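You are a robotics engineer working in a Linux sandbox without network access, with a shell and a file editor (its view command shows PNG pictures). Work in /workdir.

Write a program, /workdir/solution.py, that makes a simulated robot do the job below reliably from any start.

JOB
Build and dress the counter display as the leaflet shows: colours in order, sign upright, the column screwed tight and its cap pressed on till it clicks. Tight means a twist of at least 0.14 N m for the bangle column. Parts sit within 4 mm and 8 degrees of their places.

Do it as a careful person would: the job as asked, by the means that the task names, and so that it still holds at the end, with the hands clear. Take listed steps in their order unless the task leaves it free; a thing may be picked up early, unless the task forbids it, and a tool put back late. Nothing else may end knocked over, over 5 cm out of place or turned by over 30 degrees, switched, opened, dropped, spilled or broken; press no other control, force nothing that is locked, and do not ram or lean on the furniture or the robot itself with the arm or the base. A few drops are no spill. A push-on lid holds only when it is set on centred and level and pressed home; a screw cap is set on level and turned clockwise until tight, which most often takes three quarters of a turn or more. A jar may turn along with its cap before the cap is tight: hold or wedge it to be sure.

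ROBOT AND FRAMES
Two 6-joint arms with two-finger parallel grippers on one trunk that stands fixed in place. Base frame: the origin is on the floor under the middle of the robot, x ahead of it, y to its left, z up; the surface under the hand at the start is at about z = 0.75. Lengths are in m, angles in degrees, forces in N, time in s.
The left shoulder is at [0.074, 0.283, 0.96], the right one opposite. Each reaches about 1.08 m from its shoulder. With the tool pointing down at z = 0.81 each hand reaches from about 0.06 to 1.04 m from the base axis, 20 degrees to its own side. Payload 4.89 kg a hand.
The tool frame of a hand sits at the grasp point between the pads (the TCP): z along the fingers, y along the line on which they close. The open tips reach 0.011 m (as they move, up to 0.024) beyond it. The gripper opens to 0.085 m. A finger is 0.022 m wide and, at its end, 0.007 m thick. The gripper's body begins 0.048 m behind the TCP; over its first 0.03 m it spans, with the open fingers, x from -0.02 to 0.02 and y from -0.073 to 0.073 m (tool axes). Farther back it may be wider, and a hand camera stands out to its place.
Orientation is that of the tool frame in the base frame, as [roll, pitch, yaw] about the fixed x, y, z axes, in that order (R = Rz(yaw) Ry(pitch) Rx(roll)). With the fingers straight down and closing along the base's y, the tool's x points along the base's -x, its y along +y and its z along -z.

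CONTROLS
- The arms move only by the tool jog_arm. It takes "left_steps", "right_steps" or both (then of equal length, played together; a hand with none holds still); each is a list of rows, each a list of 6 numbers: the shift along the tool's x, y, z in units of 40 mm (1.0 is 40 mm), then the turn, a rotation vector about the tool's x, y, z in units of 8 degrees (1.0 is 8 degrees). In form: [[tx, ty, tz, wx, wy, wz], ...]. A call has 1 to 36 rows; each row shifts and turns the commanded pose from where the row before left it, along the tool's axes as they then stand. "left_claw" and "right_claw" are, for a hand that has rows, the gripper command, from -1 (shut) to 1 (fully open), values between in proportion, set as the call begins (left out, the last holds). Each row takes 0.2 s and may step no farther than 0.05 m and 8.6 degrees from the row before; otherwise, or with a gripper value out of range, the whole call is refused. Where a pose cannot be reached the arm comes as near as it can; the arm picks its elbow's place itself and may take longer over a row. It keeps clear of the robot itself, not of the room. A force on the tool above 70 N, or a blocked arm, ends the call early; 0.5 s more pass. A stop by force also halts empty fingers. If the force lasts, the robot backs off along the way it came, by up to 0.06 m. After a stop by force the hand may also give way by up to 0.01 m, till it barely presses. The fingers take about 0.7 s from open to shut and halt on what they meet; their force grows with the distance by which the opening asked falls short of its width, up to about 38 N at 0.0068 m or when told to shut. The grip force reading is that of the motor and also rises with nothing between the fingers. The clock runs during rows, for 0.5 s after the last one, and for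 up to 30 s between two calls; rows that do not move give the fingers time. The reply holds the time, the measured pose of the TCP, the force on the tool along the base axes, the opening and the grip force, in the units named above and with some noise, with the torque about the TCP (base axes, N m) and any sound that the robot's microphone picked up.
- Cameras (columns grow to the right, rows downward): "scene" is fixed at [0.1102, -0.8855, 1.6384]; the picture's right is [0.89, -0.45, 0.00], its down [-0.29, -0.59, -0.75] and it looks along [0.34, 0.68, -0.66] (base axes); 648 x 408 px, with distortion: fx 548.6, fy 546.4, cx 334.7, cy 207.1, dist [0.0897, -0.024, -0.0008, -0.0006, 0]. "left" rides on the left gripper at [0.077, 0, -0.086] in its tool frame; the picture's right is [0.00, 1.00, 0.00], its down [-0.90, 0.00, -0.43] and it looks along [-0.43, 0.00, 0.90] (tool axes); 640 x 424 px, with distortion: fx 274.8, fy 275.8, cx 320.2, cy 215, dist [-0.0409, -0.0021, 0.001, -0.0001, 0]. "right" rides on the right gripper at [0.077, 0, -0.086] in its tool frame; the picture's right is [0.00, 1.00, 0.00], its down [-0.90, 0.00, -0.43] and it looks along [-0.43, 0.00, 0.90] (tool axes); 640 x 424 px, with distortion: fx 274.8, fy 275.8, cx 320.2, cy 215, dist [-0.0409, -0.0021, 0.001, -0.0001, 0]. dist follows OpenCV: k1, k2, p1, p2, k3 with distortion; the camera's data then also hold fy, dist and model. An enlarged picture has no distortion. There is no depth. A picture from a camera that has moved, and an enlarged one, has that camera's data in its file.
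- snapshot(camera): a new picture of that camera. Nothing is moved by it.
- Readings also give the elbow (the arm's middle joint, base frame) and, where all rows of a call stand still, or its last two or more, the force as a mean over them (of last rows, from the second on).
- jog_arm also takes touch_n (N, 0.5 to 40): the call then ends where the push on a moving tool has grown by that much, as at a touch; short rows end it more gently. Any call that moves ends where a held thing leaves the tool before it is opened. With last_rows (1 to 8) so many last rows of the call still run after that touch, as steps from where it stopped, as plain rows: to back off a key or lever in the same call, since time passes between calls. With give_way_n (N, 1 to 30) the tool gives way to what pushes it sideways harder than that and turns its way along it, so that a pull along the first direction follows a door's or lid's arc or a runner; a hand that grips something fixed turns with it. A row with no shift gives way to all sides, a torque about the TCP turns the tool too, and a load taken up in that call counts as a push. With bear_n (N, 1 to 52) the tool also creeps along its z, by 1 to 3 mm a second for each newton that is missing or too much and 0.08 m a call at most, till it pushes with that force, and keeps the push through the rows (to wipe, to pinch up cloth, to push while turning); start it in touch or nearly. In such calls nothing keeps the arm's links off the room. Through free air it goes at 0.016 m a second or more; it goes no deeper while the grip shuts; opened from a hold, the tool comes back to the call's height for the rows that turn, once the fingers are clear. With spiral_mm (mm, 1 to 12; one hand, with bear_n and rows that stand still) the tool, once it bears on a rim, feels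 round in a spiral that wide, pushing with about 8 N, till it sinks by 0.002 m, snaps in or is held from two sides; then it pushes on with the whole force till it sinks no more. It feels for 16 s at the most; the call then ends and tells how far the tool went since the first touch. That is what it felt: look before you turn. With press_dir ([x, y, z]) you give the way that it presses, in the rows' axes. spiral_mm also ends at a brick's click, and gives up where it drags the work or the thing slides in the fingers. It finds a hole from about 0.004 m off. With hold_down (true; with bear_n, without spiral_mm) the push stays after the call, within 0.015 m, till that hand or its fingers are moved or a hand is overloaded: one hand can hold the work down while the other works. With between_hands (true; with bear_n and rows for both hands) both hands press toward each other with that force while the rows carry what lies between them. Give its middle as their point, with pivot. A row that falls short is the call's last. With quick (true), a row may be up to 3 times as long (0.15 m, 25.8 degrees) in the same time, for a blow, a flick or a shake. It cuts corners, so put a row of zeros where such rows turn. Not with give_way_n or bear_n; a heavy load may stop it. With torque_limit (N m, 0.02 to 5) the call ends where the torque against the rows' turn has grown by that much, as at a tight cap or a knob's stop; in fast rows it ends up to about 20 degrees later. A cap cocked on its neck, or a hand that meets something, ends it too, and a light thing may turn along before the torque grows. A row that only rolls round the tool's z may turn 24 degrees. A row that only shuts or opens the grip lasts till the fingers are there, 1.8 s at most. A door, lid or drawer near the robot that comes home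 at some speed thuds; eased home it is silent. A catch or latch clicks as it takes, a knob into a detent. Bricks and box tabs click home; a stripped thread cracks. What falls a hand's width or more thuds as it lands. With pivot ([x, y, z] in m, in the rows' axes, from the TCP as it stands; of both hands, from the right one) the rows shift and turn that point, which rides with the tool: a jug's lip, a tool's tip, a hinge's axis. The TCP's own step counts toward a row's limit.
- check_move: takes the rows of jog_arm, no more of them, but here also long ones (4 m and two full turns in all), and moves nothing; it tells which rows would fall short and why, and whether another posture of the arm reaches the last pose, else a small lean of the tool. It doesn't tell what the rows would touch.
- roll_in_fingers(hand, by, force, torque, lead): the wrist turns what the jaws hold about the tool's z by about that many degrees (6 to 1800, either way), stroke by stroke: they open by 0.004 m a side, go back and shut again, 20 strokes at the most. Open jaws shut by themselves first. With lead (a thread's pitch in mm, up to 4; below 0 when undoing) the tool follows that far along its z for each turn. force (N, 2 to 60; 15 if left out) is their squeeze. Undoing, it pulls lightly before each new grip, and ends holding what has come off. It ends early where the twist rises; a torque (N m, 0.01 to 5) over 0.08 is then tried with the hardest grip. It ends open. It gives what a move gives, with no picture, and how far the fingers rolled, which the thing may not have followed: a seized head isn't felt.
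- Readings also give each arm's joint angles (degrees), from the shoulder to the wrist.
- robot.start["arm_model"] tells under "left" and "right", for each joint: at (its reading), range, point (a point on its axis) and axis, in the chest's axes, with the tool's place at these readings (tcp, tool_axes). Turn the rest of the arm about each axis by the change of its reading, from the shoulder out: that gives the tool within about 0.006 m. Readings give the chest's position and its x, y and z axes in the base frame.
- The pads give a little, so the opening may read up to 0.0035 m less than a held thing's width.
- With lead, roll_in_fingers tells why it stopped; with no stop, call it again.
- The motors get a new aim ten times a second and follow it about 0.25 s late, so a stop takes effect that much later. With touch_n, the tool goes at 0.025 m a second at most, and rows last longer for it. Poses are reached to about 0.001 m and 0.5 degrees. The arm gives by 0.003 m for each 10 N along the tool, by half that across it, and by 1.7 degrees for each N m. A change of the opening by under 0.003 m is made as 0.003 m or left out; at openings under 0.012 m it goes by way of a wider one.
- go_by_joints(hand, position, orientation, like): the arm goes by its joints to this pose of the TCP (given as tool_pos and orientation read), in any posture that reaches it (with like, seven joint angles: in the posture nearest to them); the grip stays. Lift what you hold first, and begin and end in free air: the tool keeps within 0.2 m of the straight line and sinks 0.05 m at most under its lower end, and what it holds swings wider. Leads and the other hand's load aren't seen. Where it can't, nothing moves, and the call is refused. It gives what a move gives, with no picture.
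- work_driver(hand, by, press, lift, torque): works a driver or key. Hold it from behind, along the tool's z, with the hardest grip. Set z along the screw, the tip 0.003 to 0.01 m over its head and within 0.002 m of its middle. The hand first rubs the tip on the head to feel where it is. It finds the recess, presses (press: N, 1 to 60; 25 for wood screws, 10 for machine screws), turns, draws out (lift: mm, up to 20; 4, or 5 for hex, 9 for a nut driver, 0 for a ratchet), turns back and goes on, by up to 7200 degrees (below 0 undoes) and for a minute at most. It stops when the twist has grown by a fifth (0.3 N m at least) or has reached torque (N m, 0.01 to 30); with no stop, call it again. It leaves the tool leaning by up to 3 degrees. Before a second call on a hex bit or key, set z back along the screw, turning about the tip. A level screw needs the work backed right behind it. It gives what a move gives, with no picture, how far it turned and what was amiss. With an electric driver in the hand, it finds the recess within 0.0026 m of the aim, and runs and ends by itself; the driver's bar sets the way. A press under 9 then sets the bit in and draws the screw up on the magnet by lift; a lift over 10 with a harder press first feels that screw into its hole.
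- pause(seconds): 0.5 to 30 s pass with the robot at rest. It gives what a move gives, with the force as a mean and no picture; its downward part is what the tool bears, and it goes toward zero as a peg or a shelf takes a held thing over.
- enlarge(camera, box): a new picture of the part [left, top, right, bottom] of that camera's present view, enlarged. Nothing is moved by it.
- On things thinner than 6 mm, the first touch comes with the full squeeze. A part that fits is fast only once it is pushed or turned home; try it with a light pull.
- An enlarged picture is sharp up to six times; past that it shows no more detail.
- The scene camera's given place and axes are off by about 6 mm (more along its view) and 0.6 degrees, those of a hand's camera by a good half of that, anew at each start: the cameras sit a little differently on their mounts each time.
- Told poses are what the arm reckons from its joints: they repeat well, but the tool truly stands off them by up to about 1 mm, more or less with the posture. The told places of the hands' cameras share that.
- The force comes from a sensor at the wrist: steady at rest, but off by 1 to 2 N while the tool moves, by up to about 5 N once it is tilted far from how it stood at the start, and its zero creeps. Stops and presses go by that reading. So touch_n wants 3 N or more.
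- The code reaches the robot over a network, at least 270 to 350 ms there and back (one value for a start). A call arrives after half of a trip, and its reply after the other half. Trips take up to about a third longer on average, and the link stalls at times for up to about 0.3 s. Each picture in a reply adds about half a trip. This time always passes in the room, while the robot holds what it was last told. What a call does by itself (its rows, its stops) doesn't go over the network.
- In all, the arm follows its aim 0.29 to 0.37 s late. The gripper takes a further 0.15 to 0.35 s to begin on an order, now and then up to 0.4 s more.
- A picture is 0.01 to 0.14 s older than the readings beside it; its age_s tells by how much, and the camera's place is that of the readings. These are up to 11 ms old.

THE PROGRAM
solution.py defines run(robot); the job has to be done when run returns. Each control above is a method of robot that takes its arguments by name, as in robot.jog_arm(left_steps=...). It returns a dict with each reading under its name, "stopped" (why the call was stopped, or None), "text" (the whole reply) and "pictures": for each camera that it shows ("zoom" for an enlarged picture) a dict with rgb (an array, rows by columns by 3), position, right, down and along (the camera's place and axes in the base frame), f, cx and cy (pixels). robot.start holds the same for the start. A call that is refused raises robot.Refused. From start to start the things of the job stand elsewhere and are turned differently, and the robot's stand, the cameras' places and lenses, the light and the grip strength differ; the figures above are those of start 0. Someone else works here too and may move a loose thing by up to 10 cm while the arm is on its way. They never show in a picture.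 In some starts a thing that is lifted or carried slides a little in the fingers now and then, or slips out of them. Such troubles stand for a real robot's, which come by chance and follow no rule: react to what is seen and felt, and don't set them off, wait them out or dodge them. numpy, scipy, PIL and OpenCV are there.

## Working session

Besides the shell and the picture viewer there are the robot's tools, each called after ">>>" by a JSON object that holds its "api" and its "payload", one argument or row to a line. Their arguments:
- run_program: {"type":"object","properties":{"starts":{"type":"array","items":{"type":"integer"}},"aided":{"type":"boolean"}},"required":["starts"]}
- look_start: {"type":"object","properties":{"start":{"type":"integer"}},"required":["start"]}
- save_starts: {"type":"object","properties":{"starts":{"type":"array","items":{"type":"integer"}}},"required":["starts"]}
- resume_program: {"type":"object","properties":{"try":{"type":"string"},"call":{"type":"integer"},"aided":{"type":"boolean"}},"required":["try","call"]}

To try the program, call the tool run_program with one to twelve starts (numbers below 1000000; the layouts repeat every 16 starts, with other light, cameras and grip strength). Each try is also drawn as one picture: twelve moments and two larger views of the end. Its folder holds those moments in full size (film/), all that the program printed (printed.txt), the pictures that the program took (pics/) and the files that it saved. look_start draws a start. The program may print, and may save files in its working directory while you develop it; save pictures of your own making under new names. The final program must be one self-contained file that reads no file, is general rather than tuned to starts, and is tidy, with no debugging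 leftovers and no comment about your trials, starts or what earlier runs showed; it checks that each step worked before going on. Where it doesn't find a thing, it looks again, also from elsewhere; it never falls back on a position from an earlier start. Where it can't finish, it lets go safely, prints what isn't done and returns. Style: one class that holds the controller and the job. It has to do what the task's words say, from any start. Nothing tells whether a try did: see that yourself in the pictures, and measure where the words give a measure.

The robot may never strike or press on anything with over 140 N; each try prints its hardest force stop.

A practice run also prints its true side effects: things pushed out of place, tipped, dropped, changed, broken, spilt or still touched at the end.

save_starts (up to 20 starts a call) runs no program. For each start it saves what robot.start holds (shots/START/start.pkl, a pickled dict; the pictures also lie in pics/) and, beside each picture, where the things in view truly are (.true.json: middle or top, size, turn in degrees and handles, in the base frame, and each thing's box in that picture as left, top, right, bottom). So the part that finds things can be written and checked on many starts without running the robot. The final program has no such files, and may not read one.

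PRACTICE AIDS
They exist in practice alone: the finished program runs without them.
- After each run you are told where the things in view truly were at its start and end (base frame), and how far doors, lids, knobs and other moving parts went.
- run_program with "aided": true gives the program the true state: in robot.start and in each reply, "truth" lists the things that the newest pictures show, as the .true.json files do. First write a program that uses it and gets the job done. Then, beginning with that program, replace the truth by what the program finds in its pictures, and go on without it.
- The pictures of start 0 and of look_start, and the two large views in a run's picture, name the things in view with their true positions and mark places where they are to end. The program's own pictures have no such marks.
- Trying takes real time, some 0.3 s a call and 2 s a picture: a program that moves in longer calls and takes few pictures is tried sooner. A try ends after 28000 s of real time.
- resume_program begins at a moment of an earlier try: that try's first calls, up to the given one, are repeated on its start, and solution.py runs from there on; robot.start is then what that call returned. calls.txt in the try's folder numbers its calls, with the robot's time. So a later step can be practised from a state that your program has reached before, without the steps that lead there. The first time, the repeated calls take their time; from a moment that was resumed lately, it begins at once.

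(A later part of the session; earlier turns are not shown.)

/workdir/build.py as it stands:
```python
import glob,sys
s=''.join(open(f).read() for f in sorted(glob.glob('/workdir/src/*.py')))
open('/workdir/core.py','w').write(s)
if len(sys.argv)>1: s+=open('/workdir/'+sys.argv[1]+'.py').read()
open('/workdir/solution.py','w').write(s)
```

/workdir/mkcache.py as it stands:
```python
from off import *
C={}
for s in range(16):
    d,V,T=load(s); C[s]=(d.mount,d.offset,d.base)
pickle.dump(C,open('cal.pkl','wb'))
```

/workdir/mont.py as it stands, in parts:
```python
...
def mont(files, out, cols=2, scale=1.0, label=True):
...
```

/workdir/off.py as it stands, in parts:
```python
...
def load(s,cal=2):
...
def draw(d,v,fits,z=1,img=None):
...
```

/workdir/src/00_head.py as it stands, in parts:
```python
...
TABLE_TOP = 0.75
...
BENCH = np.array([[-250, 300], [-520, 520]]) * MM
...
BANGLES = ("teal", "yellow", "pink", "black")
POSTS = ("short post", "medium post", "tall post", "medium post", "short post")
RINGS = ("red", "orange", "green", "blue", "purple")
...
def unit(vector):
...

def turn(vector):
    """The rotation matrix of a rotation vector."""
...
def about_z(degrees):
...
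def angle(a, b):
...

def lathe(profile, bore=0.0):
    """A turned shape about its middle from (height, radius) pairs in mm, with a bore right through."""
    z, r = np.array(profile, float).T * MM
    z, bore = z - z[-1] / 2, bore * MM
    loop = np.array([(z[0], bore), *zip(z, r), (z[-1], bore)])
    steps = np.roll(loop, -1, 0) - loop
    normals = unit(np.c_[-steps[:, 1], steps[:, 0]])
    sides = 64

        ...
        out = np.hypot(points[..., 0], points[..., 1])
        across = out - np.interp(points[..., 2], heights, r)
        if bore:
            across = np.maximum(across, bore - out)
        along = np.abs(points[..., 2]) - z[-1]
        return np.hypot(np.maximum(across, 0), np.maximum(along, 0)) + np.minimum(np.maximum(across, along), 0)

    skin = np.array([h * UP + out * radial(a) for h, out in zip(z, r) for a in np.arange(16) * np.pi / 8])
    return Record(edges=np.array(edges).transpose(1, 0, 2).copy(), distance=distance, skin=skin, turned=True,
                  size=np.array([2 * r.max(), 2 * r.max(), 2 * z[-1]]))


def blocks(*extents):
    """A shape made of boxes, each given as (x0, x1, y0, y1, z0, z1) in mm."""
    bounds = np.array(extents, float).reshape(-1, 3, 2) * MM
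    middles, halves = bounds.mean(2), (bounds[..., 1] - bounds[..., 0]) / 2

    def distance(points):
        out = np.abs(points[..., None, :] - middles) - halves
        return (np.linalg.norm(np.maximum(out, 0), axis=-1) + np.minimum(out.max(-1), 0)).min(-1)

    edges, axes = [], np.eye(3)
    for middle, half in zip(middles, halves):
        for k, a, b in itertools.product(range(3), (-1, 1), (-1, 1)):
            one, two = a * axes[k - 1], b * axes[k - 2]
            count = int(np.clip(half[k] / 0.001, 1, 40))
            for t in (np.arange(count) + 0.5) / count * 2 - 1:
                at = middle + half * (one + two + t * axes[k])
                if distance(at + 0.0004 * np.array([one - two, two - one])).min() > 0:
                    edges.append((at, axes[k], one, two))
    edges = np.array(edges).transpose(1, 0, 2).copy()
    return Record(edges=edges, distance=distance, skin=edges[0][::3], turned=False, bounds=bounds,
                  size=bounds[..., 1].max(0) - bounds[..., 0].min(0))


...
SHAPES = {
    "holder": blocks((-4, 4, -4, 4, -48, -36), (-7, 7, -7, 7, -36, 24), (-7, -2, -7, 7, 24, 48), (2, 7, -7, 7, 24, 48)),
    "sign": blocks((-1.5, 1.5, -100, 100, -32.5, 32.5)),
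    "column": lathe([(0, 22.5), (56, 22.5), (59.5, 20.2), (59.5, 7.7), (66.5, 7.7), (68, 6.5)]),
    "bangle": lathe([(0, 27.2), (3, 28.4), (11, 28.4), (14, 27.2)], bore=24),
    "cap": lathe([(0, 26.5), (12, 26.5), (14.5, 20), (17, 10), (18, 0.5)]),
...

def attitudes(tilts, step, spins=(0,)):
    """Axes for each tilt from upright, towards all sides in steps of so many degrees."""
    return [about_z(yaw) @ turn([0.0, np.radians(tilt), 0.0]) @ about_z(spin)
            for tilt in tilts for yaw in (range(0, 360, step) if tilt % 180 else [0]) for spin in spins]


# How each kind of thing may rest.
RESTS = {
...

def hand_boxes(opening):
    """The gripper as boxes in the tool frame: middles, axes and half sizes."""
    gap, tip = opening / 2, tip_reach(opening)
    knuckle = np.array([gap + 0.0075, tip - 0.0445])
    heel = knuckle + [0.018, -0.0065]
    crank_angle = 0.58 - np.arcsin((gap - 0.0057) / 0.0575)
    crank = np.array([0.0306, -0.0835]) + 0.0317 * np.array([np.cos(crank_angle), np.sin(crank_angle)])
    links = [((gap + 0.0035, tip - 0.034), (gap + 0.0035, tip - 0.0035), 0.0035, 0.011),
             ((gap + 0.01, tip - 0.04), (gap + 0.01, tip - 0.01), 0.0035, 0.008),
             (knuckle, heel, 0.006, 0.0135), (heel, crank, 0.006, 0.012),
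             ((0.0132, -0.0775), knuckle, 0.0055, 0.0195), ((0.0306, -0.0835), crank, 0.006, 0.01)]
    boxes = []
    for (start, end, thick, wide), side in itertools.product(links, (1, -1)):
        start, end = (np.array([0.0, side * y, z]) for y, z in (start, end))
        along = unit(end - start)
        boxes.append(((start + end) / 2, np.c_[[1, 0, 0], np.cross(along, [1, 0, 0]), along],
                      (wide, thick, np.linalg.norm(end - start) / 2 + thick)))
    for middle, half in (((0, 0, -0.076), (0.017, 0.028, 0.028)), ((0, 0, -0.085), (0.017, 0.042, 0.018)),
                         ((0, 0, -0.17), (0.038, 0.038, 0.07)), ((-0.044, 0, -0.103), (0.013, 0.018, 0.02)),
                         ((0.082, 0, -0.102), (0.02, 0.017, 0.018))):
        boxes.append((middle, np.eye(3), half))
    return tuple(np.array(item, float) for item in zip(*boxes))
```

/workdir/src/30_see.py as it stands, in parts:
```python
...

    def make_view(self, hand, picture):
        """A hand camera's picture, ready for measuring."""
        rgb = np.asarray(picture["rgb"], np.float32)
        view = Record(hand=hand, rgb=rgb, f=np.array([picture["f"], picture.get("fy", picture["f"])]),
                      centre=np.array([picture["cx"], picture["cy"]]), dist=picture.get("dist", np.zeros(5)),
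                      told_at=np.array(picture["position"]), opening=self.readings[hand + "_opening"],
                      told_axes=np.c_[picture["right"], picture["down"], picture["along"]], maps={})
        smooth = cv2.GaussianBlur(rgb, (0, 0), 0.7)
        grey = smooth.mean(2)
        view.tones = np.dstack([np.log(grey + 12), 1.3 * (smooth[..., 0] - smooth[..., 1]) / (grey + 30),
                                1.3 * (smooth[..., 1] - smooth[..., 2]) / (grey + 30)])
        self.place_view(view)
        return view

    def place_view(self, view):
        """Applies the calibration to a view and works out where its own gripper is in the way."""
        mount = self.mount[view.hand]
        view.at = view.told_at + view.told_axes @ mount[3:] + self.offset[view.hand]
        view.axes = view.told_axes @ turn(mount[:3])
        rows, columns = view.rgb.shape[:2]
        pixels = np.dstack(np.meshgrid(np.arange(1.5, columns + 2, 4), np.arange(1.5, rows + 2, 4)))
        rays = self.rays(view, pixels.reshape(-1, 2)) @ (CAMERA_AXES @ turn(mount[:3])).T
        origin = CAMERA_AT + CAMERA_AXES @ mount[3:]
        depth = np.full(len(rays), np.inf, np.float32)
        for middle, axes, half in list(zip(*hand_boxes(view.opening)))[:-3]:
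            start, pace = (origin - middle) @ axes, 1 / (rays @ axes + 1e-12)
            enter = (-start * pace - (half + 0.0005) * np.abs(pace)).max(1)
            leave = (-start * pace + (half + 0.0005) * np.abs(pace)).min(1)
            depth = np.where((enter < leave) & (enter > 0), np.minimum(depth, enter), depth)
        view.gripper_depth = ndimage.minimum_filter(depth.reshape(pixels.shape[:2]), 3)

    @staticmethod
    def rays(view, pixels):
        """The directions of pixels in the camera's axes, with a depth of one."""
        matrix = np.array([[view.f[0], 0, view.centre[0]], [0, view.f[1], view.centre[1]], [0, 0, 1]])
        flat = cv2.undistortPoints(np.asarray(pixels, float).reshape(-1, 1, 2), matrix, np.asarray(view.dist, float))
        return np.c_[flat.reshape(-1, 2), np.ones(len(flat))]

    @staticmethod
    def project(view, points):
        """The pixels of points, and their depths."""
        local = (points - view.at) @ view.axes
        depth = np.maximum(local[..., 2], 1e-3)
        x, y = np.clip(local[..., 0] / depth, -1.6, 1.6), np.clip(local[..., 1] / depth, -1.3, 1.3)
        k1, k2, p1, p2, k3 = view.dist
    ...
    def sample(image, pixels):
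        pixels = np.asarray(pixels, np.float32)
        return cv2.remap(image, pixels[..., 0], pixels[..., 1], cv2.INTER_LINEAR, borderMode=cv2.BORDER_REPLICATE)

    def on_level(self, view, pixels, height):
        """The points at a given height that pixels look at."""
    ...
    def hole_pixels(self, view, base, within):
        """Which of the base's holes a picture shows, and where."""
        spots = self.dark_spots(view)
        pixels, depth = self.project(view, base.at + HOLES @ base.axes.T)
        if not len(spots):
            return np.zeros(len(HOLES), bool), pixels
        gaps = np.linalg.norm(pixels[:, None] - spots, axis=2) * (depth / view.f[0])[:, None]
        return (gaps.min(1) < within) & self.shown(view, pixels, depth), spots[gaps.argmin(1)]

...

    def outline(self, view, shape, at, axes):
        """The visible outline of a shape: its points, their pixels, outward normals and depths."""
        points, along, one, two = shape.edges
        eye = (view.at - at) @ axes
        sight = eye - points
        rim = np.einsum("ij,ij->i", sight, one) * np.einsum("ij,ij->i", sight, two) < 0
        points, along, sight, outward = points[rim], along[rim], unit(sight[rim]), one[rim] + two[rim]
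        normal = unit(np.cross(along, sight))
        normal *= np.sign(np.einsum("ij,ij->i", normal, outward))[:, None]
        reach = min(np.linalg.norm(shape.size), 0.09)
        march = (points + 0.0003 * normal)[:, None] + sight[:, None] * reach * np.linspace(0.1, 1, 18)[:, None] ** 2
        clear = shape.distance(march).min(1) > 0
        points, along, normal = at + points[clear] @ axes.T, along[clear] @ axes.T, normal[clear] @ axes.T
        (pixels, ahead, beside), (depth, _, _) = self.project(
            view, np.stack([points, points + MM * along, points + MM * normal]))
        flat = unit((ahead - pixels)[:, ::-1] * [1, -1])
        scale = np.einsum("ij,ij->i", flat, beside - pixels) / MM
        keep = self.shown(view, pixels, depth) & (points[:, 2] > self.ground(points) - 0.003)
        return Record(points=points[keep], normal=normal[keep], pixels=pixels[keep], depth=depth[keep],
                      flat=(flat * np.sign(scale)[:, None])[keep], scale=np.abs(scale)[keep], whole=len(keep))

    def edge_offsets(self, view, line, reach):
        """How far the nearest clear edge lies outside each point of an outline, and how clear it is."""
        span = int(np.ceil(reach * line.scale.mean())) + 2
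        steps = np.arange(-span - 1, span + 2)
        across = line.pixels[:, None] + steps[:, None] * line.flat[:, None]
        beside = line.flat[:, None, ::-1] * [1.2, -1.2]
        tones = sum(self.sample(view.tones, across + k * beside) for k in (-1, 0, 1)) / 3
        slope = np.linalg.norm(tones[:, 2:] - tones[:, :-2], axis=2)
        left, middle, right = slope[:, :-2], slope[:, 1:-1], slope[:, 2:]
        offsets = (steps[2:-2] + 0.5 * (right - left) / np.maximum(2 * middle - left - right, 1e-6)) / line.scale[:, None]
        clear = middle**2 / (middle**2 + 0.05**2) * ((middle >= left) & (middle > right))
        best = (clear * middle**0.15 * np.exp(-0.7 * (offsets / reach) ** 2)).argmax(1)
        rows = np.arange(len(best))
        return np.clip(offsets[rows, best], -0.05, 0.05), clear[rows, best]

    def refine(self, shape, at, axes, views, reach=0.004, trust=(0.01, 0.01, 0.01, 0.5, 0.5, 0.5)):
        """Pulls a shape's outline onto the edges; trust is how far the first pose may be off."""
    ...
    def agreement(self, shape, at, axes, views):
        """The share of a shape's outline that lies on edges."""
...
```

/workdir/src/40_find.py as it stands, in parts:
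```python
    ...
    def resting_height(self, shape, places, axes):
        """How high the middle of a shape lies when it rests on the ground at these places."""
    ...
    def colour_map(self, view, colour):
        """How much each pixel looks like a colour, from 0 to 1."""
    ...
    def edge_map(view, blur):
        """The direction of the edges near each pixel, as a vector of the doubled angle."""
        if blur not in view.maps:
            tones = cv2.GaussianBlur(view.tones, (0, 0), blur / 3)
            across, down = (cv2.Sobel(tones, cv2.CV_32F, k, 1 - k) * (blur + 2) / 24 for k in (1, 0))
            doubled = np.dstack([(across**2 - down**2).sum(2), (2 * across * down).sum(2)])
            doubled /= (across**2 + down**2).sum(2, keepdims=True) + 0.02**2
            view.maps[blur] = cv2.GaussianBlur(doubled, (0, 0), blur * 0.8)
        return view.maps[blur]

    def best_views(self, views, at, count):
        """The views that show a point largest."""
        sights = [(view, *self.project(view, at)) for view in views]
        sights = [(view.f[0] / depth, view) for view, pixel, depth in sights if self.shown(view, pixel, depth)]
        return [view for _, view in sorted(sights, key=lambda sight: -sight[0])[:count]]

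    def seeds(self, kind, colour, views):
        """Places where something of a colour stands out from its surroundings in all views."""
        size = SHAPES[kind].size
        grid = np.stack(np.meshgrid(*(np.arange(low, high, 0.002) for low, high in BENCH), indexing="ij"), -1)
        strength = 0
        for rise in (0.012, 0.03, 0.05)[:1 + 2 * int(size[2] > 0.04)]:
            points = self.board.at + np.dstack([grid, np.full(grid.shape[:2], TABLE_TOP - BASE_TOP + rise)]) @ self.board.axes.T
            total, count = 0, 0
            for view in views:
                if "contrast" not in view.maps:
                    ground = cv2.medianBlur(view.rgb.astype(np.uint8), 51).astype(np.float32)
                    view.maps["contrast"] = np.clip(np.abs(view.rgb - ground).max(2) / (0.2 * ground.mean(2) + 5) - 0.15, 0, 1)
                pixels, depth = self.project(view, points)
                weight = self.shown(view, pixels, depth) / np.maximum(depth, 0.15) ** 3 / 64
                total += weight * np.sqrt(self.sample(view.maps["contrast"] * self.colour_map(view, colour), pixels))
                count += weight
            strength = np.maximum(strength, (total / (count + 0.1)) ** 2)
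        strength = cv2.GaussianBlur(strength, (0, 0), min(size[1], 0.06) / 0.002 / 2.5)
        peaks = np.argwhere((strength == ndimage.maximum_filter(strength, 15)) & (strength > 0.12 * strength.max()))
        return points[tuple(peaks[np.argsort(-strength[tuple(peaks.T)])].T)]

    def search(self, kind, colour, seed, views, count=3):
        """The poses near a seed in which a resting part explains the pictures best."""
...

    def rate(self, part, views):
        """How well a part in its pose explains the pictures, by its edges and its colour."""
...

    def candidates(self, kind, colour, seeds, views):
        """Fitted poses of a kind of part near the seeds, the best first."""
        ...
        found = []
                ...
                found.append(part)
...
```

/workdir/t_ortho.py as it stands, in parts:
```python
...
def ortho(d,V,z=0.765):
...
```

View /workdir/v/a.png

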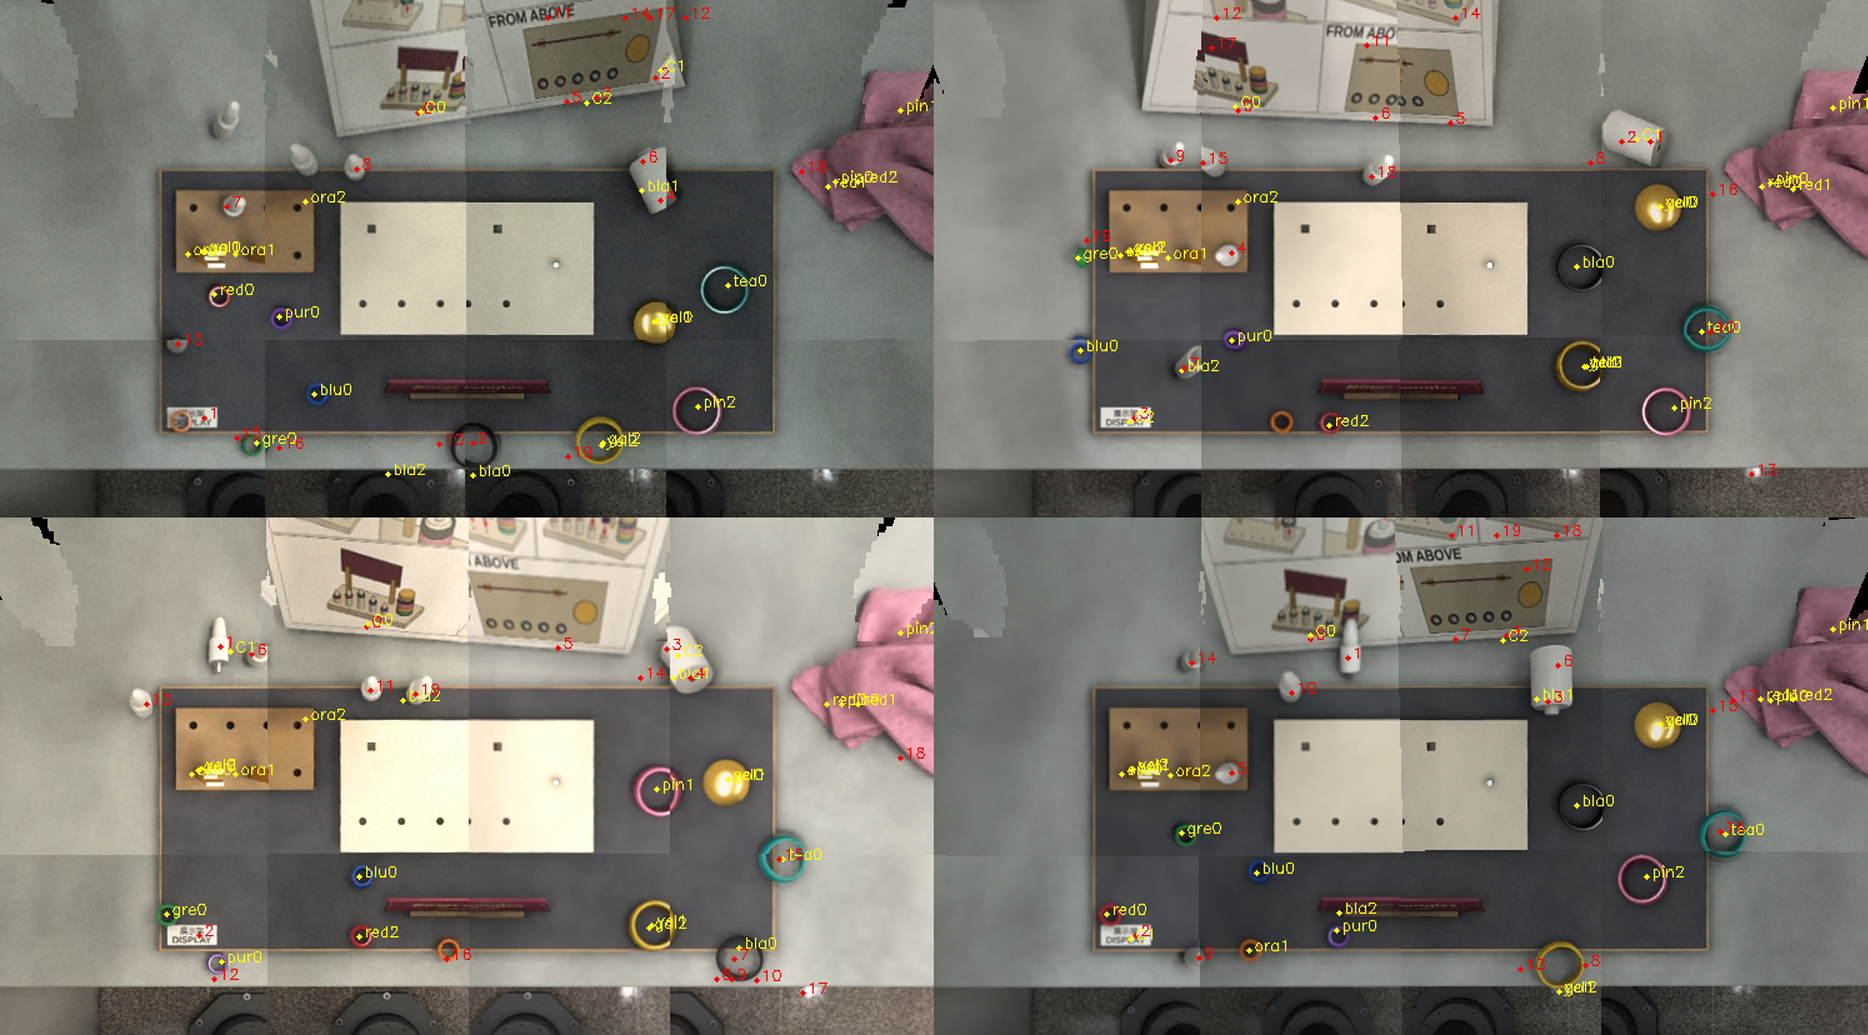

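```bash
cd /workdir && python3 - <<'E'
s=open('src/30_see.py').read()
a=s.index('    def make_view'); b=s.index('    def place_view')
s=s[:a]+'''    def make_view(self, hand, picture):
        """A hand camera's picture, rid of its distortion and ready for measuring."""
        rgb = np.asarray(picture["rgb"], np.float32)
        lens = np.array([[picture["f"], 0, picture["cx"]], [0, picture.get("fy", picture["f"]), picture["cy"]], [0, 0, 1]])
        if "dist" in picture:
            warp = cv2.initUndistortRectifyMap(lens, np.array(picture["dist"], float), None, lens, rgb.shape[1::-1], cv2.CV_32F)
            rgb = np.clip(cv2.remap(rgb, *warp, cv2.INTER_CUBIC, borderMode=cv2.BORDER_REPLICATE), 0, 255)
        smooth = cv2.GaussianBlur(rgb, (0, 0), 0.7)
        grey = smooth.mean(2)
        tones = np.dstack([np.log(grey + 12), 1.3 * (smooth[..., 0] - smooth[..., 1]) / (grey + 30),
                           1.3 * (smooth[..., 1] - smooth[..., 2]) / (grey + 30)])
        view = Record(hand=hand, rgb=rgb, tones=tones, maps={}, lens=lens, opening=self.readings[hand + "_opening"],
                      told_at=np.array(picture["position"]), told_axes=np.c_[picture["right"], picture["down"], picture["along"]])
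        self.place_view(view)
        return view

'''+s[b:]
a=s.index('    @staticmethod\n    def rays'); b=s.index('    @staticmethod\n    def shown')
s=s[:a]+'''    @staticmethod
    def rays(view, pixels):
        """The directions of pixels in the camera's axes, with a depth of one."""
        return np.c_[pixels, np.ones(len(pixels))] @ np.linalg.inv(view.lens).T

    @staticmethod
    def project(view, points):
        """The pixels of points, and their depths."""
        seen = (points - view.at) @ (view.axes @ view.lens.T)
        depth = np.maximum(seen[..., 2], 1e-3)
        return seen[..., :2] / depth[..., None], depth

'''+s[b:]
s=s.replace("cv2.INTER_LINEAR, borderMode=cv2.BORDER_REPLICATE)\n\n    def on_level","cv2.INTER_LINEAR)\n\n    def on_level")
s=s.replace("(depth / view.f[0])","(depth / view.lens[0, 0])")
a=s.index('    def outline'); b=s.index('        normal = unit(np.cross(along, sight))')
s=s[:a]+'''    def outline(self, view, shape, at, axes, most=400):
        """The visible outline of a shape: its points, their pixels, outward normals and depths."""
        eye = (view.at - at) @ axes
        front = shape.faces @ np.r_[eye, -1]
        rim = np.flatnonzero(front[0] * front[1] < 0)
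        points, along, one, two = shape.edges[:, rim[::len(rim) // most + 1]]
        sight, outward = unit(eye - points), one + two
'''+s[b:]
s=s.replace("scale=np.abs(scale)[keep], whole=len(keep))","scale=np.abs(scale)[keep])")
s=s.replace("tones = sum(self.sample(view.tones, across + k * beside) for k in (-1, 0, 1)) / 3","corner = np.array(view.rgb.shape[1::-1]) - 1\n        tones = sum(self.sample(view.tones, np.clip(across + k * beside, 0, corner)) for k in (-1, 0, 1)) / 3")
open('src/30_see.py','w').write(s)

s=open('src/00_head.py').read()
s=s.replace('''def lathe(profile''','''def make_shape(edges, **facts):
    """A shape from its edges, each a point, a direction and the normals of the two faces that meet there."""
    edges = np.array(edges).transpose(1, 0, 2).copy()
    faces = np.concatenate([edges[2:], (edges[2:] * edges[0]).sum(2, keepdims=True)], 2)
    return Record(edges=edges, faces=faces, **facts)


def lathe(profile''')
s=s.replace('''    return Record(edges=np.array(edges).transpose(1, 0, 2).copy(), distance=distance, skin=skin, turned=True,
                  size=np.array([2 * r.max(), 2 * r.max(), 2 * z[-1]]))''','''    return make_shape(edges, distance=distance, skin=skin, turned=True, size=2 * np.array([r.max(), r.max(), z[-1]]))''')
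s=s.replace('''    edges = np.array(edges).transpose(1, 0, 2).copy()
    return Record(edges=edges, distance=distance, skin=edges[0][::3], turned=False, bounds=bounds,
                  size=bounds[..., 1].max(0) - bounds[..., 0].min(0))''','''    return make_shape(edges, distance=distance, skin=np.array(edges)[::3, 0], turned=False, bounds=bounds,
                      size=bounds[..., 1].max(0) - bounds[..., 0].min(0))''')
a=s.index('# How each kind of thing may rest'); b=s.index('def hand_boxes')
s=s[:a]+'''# How each kind of thing may rest: a rough choice for a sweep of the bench, and a fine one.
RESTS = {
    "holder": (attitudes([0], 0, (0, 45, 90, 135)) + attitudes([90], 15, span=180),
               attitudes([0], 0, range(0, 180, 15)) + attitudes([80, 90, 100], 10, (0, 90))),
    "sign": (attitudes([0], 0, range(0, 180, 6)) + attitudes([90], 6, span=180, spins=(180,)),
             attitudes([0], 0, range(0, 180, 3)) + attitudes([90], 3)),
    "column": (attitudes([0]) + attitudes([90], 20, span=180), attitudes([0, 75, 90, 105, 180], 12)),
    "bangle": (attitudes([0]) + attitudes([20], 90), attitudes([0, 12, 24], 30) + attitudes([90], 15, span=180)),
    "cap": (attitudes([0]) + attitudes([20], 90), attitudes([0, 12, 24, 180], 30)),
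    "ring": (attitudes([0]) + attitudes([42], 90) + attitudes([90], 45, span=180), attitudes([0, 22, 45, 68, 90], 30)),
    "leaflet": [[about_z(yaw) @ turn([0.0, np.radians(30), 0.0]) for yaw in np.arange(-15, 16, step)] for step in (2, 1)],
    **dict.fromkeys(POSTS, (attitudes([0]) + attitudes([90], 22), attitudes([0, 57, 75, 90, 110], 15))),
}


'''+s[b:]
s=s.replace("def attitudes(tilts, step, spins=(0,)):","def attitudes(tilts, step=0, spins=(0,), span=360):").replace("range(0, 360, step) if tilt","range(0, span, step) if tilt")
open('src/00_head.py','w').write(s)

s=open('src/40_find.py').read()
a=s.index('    def seeds'); b=s.index('    def rate')
s=s[:a]+'''    def search(self, kind, colour, middle, views, rests, step):
        """Scores of a resting part on a grid about a place: the best score, pose and attitude in each cell."""
        shape, cells = SHAPES[kind], np.arange(-12, 13) * step
        places = np.stack(np.meshgrid(middle[0] + cells, middle[1] + cells, [TABLE_TOP + 0.02]), -1).reshape(-1, 3)
        views = self.best_views(views, places.mean(0), 4)
        tinted = sum(self.sample(self.colour_map(view, colour), self.project(view, places[None])[0]) for view in views)
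        if np.max(tinted) <= 0.3 * len(views):
            return []
        found = []
        for axes in rests:
            places[:, 2] = self.resting_height(shape, places, axes)
            centre = np.r_[middle[:2], places[:, 2].max()]
            edges, tint, total = np.zeros(len(places)), 0, 4
            for view in views:
                line = self.outline(view, shape, centre, axes, most=70)
                if len(line.points) > 5:
                    matrix = (view.axes @ view.lens.T).astype(np.float32)
                    seen = np.float32(line.points - view.at) @ matrix + (np.float32(places - centre) @ matrix)[:, None]
                    pixels, scale = seen[..., :2] / seen[..., 2:], line.scale.mean()
                    doubled = np.c_[line.flat[:, 0] ** 2 - line.flat[:, 1] ** 2, 2 * line.flat[:, 0] * line.flat[:, 1]]
                    response = self.sample(self.edge_map(view, max(1, round(0.55 * step * scale))), pixels)
                    edges += response.reshape(len(places), -1) @ doubled.ravel()
                    tint += self.sample(self.colour_map(view, colour), pixels - np.float32(line.flat * scale * 0.002)).sum(1)
                    total += len(line.points)
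            scores = np.maximum(edges / total, 0) * np.minimum(0.1 + 1.5 * tint / total, 1)
            grid = scores.reshape(25, 25)
            peaks = np.flatnonzero((grid == ndimage.maximum_filter(grid, 9)) & (grid > 0.5 * grid.max()))
            found += [Record(score=scores[k], at=places[k].copy(), axes=axes) for k in peaks]
        return sorted(found, key=lambda pose: -pose.score)

    def sweep(self, kind, colour, views, count):
        """The places on the bench that look most like a part."""
        windows = itertools.product(*(np.arange(low + 0.045, high, 0.09) for low, high in BENCH), [0])
        found = [pose for window in windows
                 for pose in self.search(kind, colour, self.board.at + self.board.axes @ window, views, RESTS[kind][0], 0.004)]
        seeds = []
        for pose in sorted(found, key=lambda pose: -pose.score):
            if len(seeds) < count and all(np.linalg.norm(pose.at[:2] - seed.at[:2]) > 0.025 for seed in seeds):
                seeds.append(pose)
        return seeds

'''+s[b:]
s=s.replace("view.f[0] / depth","view.lens[0, 0] / depth")
s=s.replace('''            doubled /= (across**2 + down**2).sum(2, keepdims=True) + 0.02**2
''','''            doubled /= (across**2 + down**2).sum(2, keepdims=True) + 0.02**2
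            doubled *= np.isinf(view.gripper_depth).repeat(4, 0).repeat(4, 1)[:len(tones), :tones.shape[1], None]
''')
a=s.index('    def candidates')
s=s[:a]+'''    def fit_near(self, kind, colour, place, views):
        """The best fitted pose of a part near a place, or None."""
        views, fits = self.best_views(views, place, 7), []
        for pose in self.search(kind, colour, place, views, RESTS[kind][1], 0.002)[:3]:
            part = self.refine(SHAPES[kind], pose.at, pose.axes, views)
            part.kind, part.colour, part.coarse = kind, colour, pose.score
            part.score, part.tint = self.rate(part, views)
            fits.append(part)
        return max(fits, key=lambda part: part.score, default=None)
'''
open('src/40_find.py','w').write(s)
s=open('off.py').read().replace("v.f[0]","v.lens[0,0]"); open('off.py','w').write(s)
E
python3 build.py; python3 mkcache.py; cat > t_seed.py <<'E'
from off import *
from t_ortho import ortho
import sys
ims=[]
for s in map(int,sys.argv[1:]):
    d,V,T=load(s); i=ortho(d,[v for v in V if v.tag=='sur']).copy(); o=[]
    for kind,col in [('ring',c) for c in RINGS]+[('bangle',c) for c in BANGLES]+[('cap','gold'),('medium post','white'),('column','white'),('holder','gold')]:
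        t=time.time(); S=d.sweep(kind,col,V,12 if 'post' in kind else 3); o.append(f'{kind} {col} {time.time()-t:.1f}s '+' '.join(f'{p.score:.2f}' for p in S))
        for k,p in enumerate(S if 'post' in kind else S[:1+(kind=='holder')]):
            q=p.at-d.base.at; u=(int((0.56-q[1])/0.0015),int((0.32-q[0])/0.0015)); c=(0,0,255) if 'post' in kind else (0,255,255)
            cv2.circle(i,u,2,c,-1); cv2.putText(i,('' if 'post' in kind else 'C' if kind=='column' else col[:3])+str(k),(u[0]+4,u[1]),0,0.4,c,1)
    print(s,' | '.join(o)); ims.append(i)
mont(ims,'v/a.png',2,1.25)
E
python3 t_seed.py 1 5 13 14
```

```text
1 ring red 2.4s 0.74 0.31 0.26 | ring orange 1.7s 0.63 0.39 0.24 | ring green 0.8s 0.54 | ring blue 0.9s 0.41 0.03 0.03 | ring purple 0.8s 0.73 | bangle teal 0.8s 0.77 0.03 0.03 | bangle yellow 1.5s 0.78 0.56 0.20 | bangle pink 1.1s 0.88 0.22 0.19 | bangle black 1.6s 0.53 0.23 0.21 | cap gold 1.4s 0.82 0.74 0.26 | medium post white 12.3s 0.44 0.37 0.32 0.30 0.30 0.29 0.29 0.29 0.29 0.28 0.28 0.27 | column white 4.8s 0.50 0.32 0.31 | holder gold 4.4s 0.43 0.31 0.30
5 ring red 2.1s 0.33 0.31 0.31 | ring orange 2.1s 0.64 0.37 0.33 | ring green 0.9s 0.38 0.03 0.03 | ring blue 0.5s 0.69 | ring purple 0.5s 0.70 0.05 0.04 | bangle teal 0.9s 0.80 0.06 0.05 | bangle yellow 1.7s 0.85 0.67 0.15 | bangle pink 0.9s 0.88 0.27 0.26 | bangle black 1.5s 0.60 0.19 0.18 | cap gold 1.8s 0.88 0.84 0.29 | medium post white 13.4s 0.51 0.44 0.43 0.40 0.40 0.39 0.39 0.37 0.36 0.34 0.34 0.32 | column white 5.1s 0.43 0.42 0.37 | holder gold 5.1s 0.50 0.35 0.30
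13 ring red 2.2s 0.65 0.34 0.31 | ring orange 3.0s 0.45 0.41 0.36 | ring green 1.0s 0.74 0.06 0.04 | ring blue 0.6s 0.75 0.01 0.01 | ring purple 0.4s 0.54 0.06 | bangle teal 0.9s 0.79 0.04 0.03 | bangle yellow 2.1s 0.87 0.68 0.16 | bangle pink 0.9s 0.79 0.29 0.27 | bangle black 1.2s 0.54 0.13 0.12 | cap gold 2.4s 0.89 0.87 0.28 | medium post white 12.3s 0.50 0.39 0.36 0.36 0.35 0.34 0.33 0.33 0.33 0.33 0.32 0.31 | column white 4.9s 0.43 0.36 0.33 | holder gold 6.8s 0.44 0.36 0.30
14 ring red 2.3s 0.73 0.33 0.31 | ring orange 2.0s 0.65 0.34 0.29 | ring green 0.9s 0.68 | ring blue 0.9s 0.66 | ring purple 0.7s 0.06 0.03 0.03 | bangle teal 0.9s 0.65 | bangle yellow 1.4s 0.79 0.68 0.23 | bangle pink 1.1s 0.86 0.27 0.22 | bangle black 1.7s 0.70 0.20 0.09 | cap gold 1.2s 0.85 0.84 0.32 | medium post white 11.5s 0.52 0.44 0.36 0.32 0.31 0.30 0.29 0.29 0.29 0.28 0.28 0.28 | column white 4.2s 0.52 0.34 0.33 | holder gold 3.5s 0.45 0.36 0.29
```

View /workdir/v/a.png

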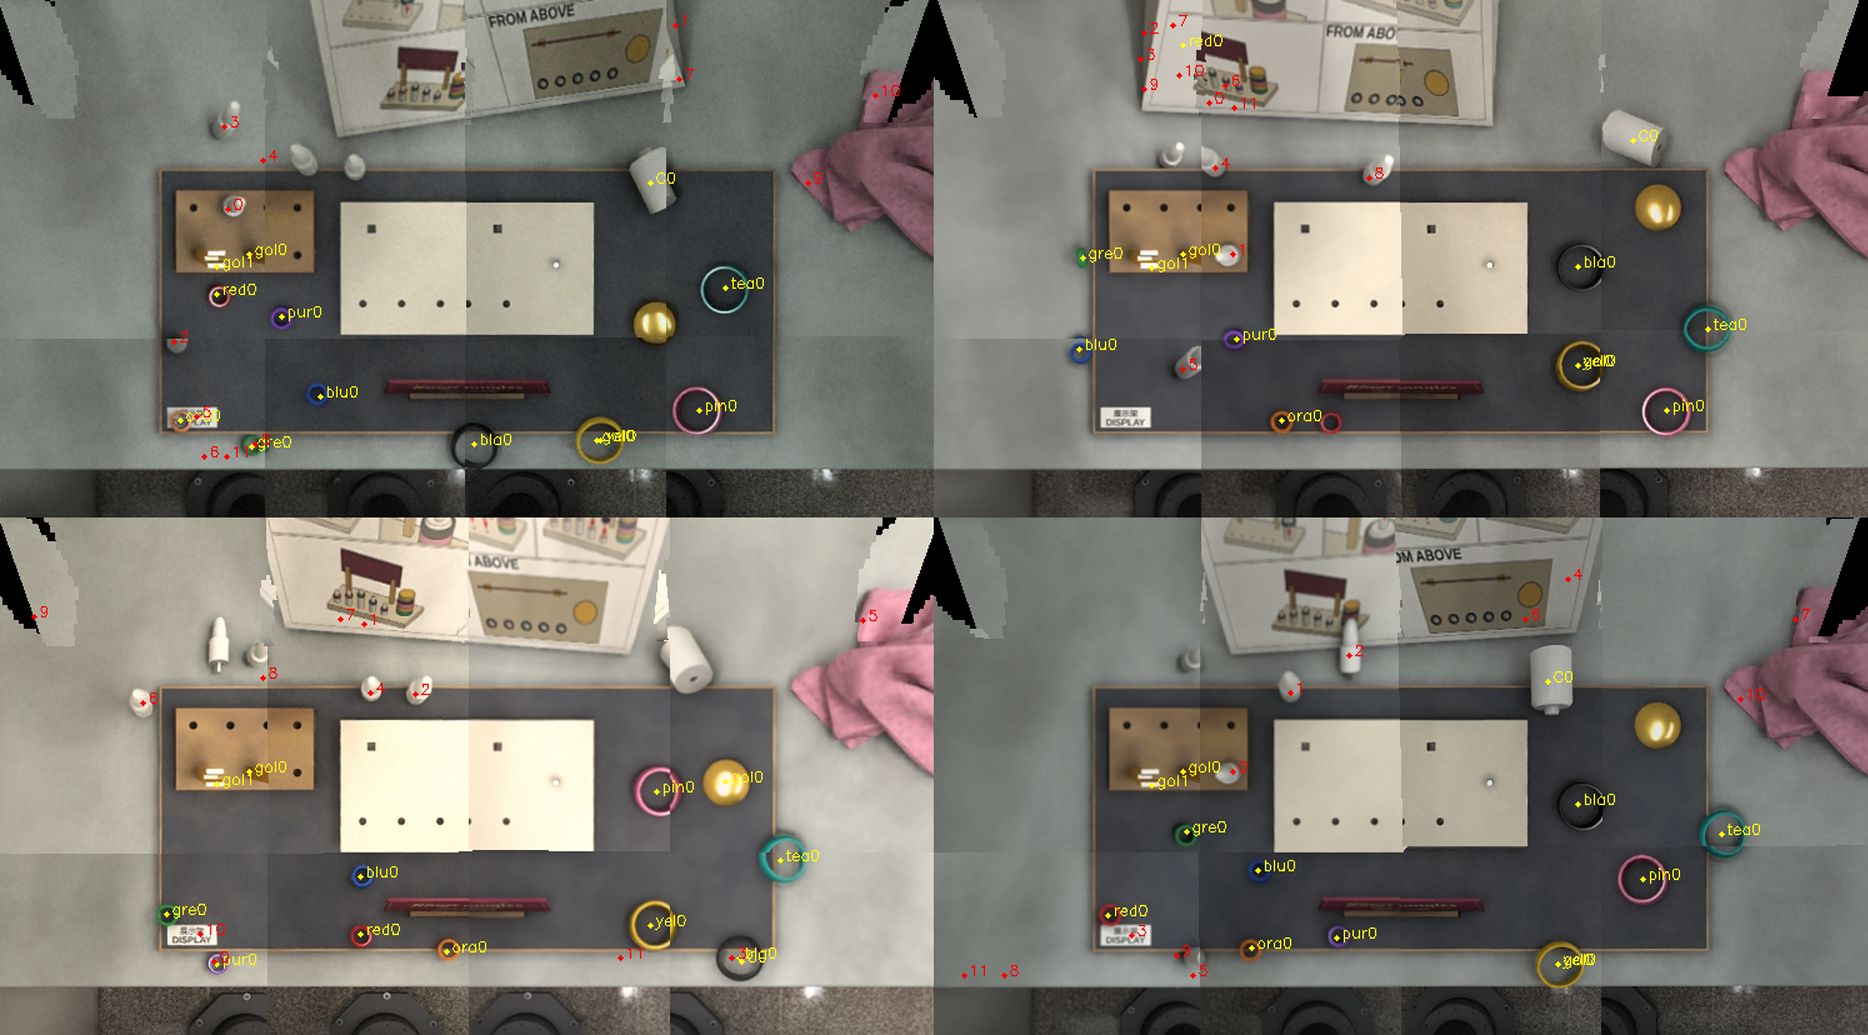

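```bash
cd /workdir && python3 - <<'E'
s=open('src/40_find.py').read()
a=s.index('    @staticmethod\n    def edge_map'); b=s.index('    def best_views')
s=s[:a]+'''    def edge_map(self, view, blur):
        """The direction of the sharp edges near each pixel, as a vector of the doubled angle."""
        if "edges" not in view.maps:
            across, down = (cv2.Sobel(view.tones, cv2.CV_32F, k, 1 - k) / 4 for k in (1, 0))
            doubled = (across**2 - down**2).sum(2) + 2j * (across * down).sum(2)
            slope, normal = np.sqrt(np.abs(doubled)), np.exp(0.5j * np.angle(doubled))
            pixels = np.dstack(np.meshgrid(np.arange(slope.shape[1]), np.arange(slope.shape[0])))
            near, far = ([self.sample(slope, pixels + side * k * np.dstack([normal.real, normal.imag])) for side in (1, -1)]
                         for k in (1, 3))
            sharp = np.maximum(slope - (far[0] + far[1]) / 2, 0) * (slope >= np.maximum(*near))
            free = np.isinf(view.gripper_depth).repeat(4, 0).repeat(4, 1)[:slope.shape[0], :slope.shape[1]]
            view.maps["edges"] = normal**2 * free * sharp**2 / (sharp**2 + 0.04**2)
        if blur not in view.maps:
            edges = view.maps["edges"]
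            spread = cv2.GaussianBlur(np.dstack([edges.real, edges.imag]).astype(np.float32), (0, 0), blur) * blur * 2.5
            view.maps[blur] = spread / np.maximum(np.linalg.norm(spread, axis=2, keepdims=True), 1)
        return view.maps[blur]

'''+s[b:]
s=s.replace('''                    doubled = np.c_[line.flat[:, 0] ** 2 - line.flat[:, 1] ** 2, 2 * line.flat[:, 0] * line.flat[:, 1]]
                    response = self.sample(self.edge_map(view, max(1, round(0.55 * step * scale))), pixels)
                    edges += response.reshape(len(places), -1) @ doubled.ravel()
''','''                    near = self.sample(self.edge_map(view, max(1.5, round(0.6 * step * scale))), pixels)
                    u, v = np.float32(line.flat.T)
                    along = np.maximum(near[..., 0] * (u * u - v * v) + near[..., 1] * (2 * u * v), 0)
                    edges += along.sum(1) - np.hypot(along @ u, along @ v)
''')
s=s.replace('''        tinted = sum(self.sample(self.colour_map(view, colour), self.project(view, places[None])[0]) for view in views)
        if np.max(tinted) <= 0.3 * len(views):
            return []
''','''        tint = [self.sample(self.colour_map(view, colour), self.project(view, places[None])[0]).max() for view in views]
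        if sum(tint) <= 0.3 * len(views):
            return []
''')
s=s.replace("np.maximum(edges / total, 0) * np.minimum","edges / total * np.minimum")
open('src/40_find.py','w').write(s)
E
python3 build.py; cat > t_seed.py <<'E'
from off import *
import sys,cProfile,pstats
for s in map(int,sys.argv[1:]):
    d,V,T=load(s); o=[]; t0=time.time()
    S={k:d.sweep(k,'white',V,15) for k in POSTS[:3]}
    for t in T:
        if 'post' in t['name']:
            k=t['name'].replace('ring ',''); r=[(i,round(float(p.score),2)) for i,p in enumerate(S[k]) if np.linalg.norm(p.at[:2]-t['centre'][:2])<0.02]
            o.append(f"{k[0]}{t['tilt']}:{r[:1]}")
    bad=[p for k in S for p in S[k] if all(np.linalg.norm(p.at[:2]-t['centre'][:2])>0.03 for t in T if 'post' in t['name'])]
    bad.sort(key=lambda p:-p.score)
    print(s,round(time.time()-t0),*o,'false',[(round(float(p.score),2),((p.at-d.base.at)[:2]*1e3).astype(int).tolist()) for p in bad[:5]])
E
export OMP_NUM_THREADS=1 OPENBLAS_NUM_THREADS=1; (python3 t_seed.py 1 5 & python3 t_seed.py 13 14; wait)
```

```text
13 39 s0:[(6, 0.27)] m0:[(2, 0.43)] t0:[(3, 0.39)] m90:[(6, 0.3)] s0:[(0, 0.56)] false [(0.5, [195, 138]), (0.47, [-212, 307]), (0.47, [195, 138]), (0.42, [195, 142]), (0.42, [-212, 303])]
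14 41 s0:[(5, 0.3)] m0:[(0, 0.59)] t0:[(2, 0.37)] m57:[(3, 0.35)] s0:[(0, 0.66)] false [(0.4, [174, 119]), (0.38, [174, 111]), (0.35, [-181, 330]), (0.32, [-181, 326]), (0.32, [174, 107])]
1 42 s0:[(1, 0.45)] m0:[(11, 0.25)] t0:[(1, 0.36)] m0:[(4, 0.32)] s0:[(0, 0.52)] false [(0.44, [183, 60]), (0.43, [183, 64]), (0.4, [187, 56]), (0.36, [198, 18]), (0.33, [204, 18])]
5 42 s0:[] m0:[(8, 0.39)] t0:[(3, 0.43)] m0:[(6, 0.4)] s0:[(0, 0.58)] false [(0.55, [196, 233]), (0.54, [196, 225]), (0.48, [196, 229]), (0.45, [216, 217]), (0.44, [260, 299])]
```

```bash
cd /workdir && python3 - <<'E'
s=open('src/40_find.py').read()
s=s.replace("edges += along.sum(1) - np.hypot(along @ u, along @ v)","edges += along.sum(1) - np.hypot(along @ u, along @ v) * (kind != \"leaflet\")")
s=s.replace('''    def search(self, kind, colour, middle, views, rests, step):''','''    def search(self, kind, colour, middle, views, rests, step):''')
s+='''
    def find_leaflet(self, views):
        """Fits the leaflet's easel, which the hands have to keep clear of."""
        windows = itertools.product((0.27, 0.35), np.arange(-0.2, 0.21, 0.1), [0])
        poses = [pose for window in windows for pose in
                 self.search("leaflet", "white", self.board.at + self.board.axes @ window, views, RESTS["leaflet"], 0.004)[:2]]
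        fits = [self.refine(SHAPES["leaflet"], pose.at, pose.axes, views, trust=(0.01, 0.01, 1e-4, 1e-3, 1e-3, 0.05))
                for pose in sorted(poses, key=lambda pose: -pose.score)[:8]]
        return max(fits, key=lambda fit: self.agreement(fit.shape, fit.at, fit.axes, views), default=None)
'''
open('src/40_find.py','w').write(s)
s=open('src/00_head.py').read()
s=s.replace('''[[about_z(yaw) @ turn([0.0, np.radians(30), 0.0]) for yaw in np.arange(-15, 16, step)] for step in (2, 1)],''','''[about_z(yaw) @ turn([0.0, np.radians(30), 0.0]) for yaw in np.arange(-15, 16, 1.5)],''')
open('src/00_head.py','w').write(s)
E
python3 build.py; cat > t_leaf.py <<'E'
from off import *
import sys
ims=[]
for s in range(16):
    d,V,T=load(s); t=time.time(); f=d.find_leaflet(V)
    print(s,round(time.time()-t,1),((f.at-d.base.at)*1e3).round(),np.degrees(np.arctan2(-f.axes[0,1],f.axes[1,1])).round(1),round(d.agreement(f.shape,f.at,f.axes,V),2))
    ims.append(draw(d,V[4],[f])[::-1,::-1][:200])
mont(ims,'v/a.png',3)
E
python3 t_leaf.py
```

```text
0 2.9 [284.  -1. 107.] 7.1 0.6
1 2.9 [274. -43. 107.] 8.7 0.63
2 2.9 [249. -85. 108.] -3.4 0.59
3 2.7 [273. -64. 108.] -8.5 0.61
4 2.7 [264. -25. 107.] -7.5 0.51
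5 2.9 [267.  99. 108.] -2.7 0.63
6 2.8 [259. 102. 108.] 2.0 0.57
7 2.8 [246. -39. 107.] 0.0 0.58
8 3.0 [265.  -9. 107.] -8.2 0.56
9 2.6 [286. -11. 107.] -2.5 0.6
10 2.6 [258.  86. 108.] -1.8 0.53
11 2.7 [275.   1. 107.] 0.7 0.53
12 2.4 [275.  -8. 108.] -3.7 0.63
13 3.0 [260.   6. 108.] -4.5 0.63
14 2.7 [257.  -2. 107.] 3.7 0.54
15 4.0 [287. -15. 107.] -10.8 0.56
```

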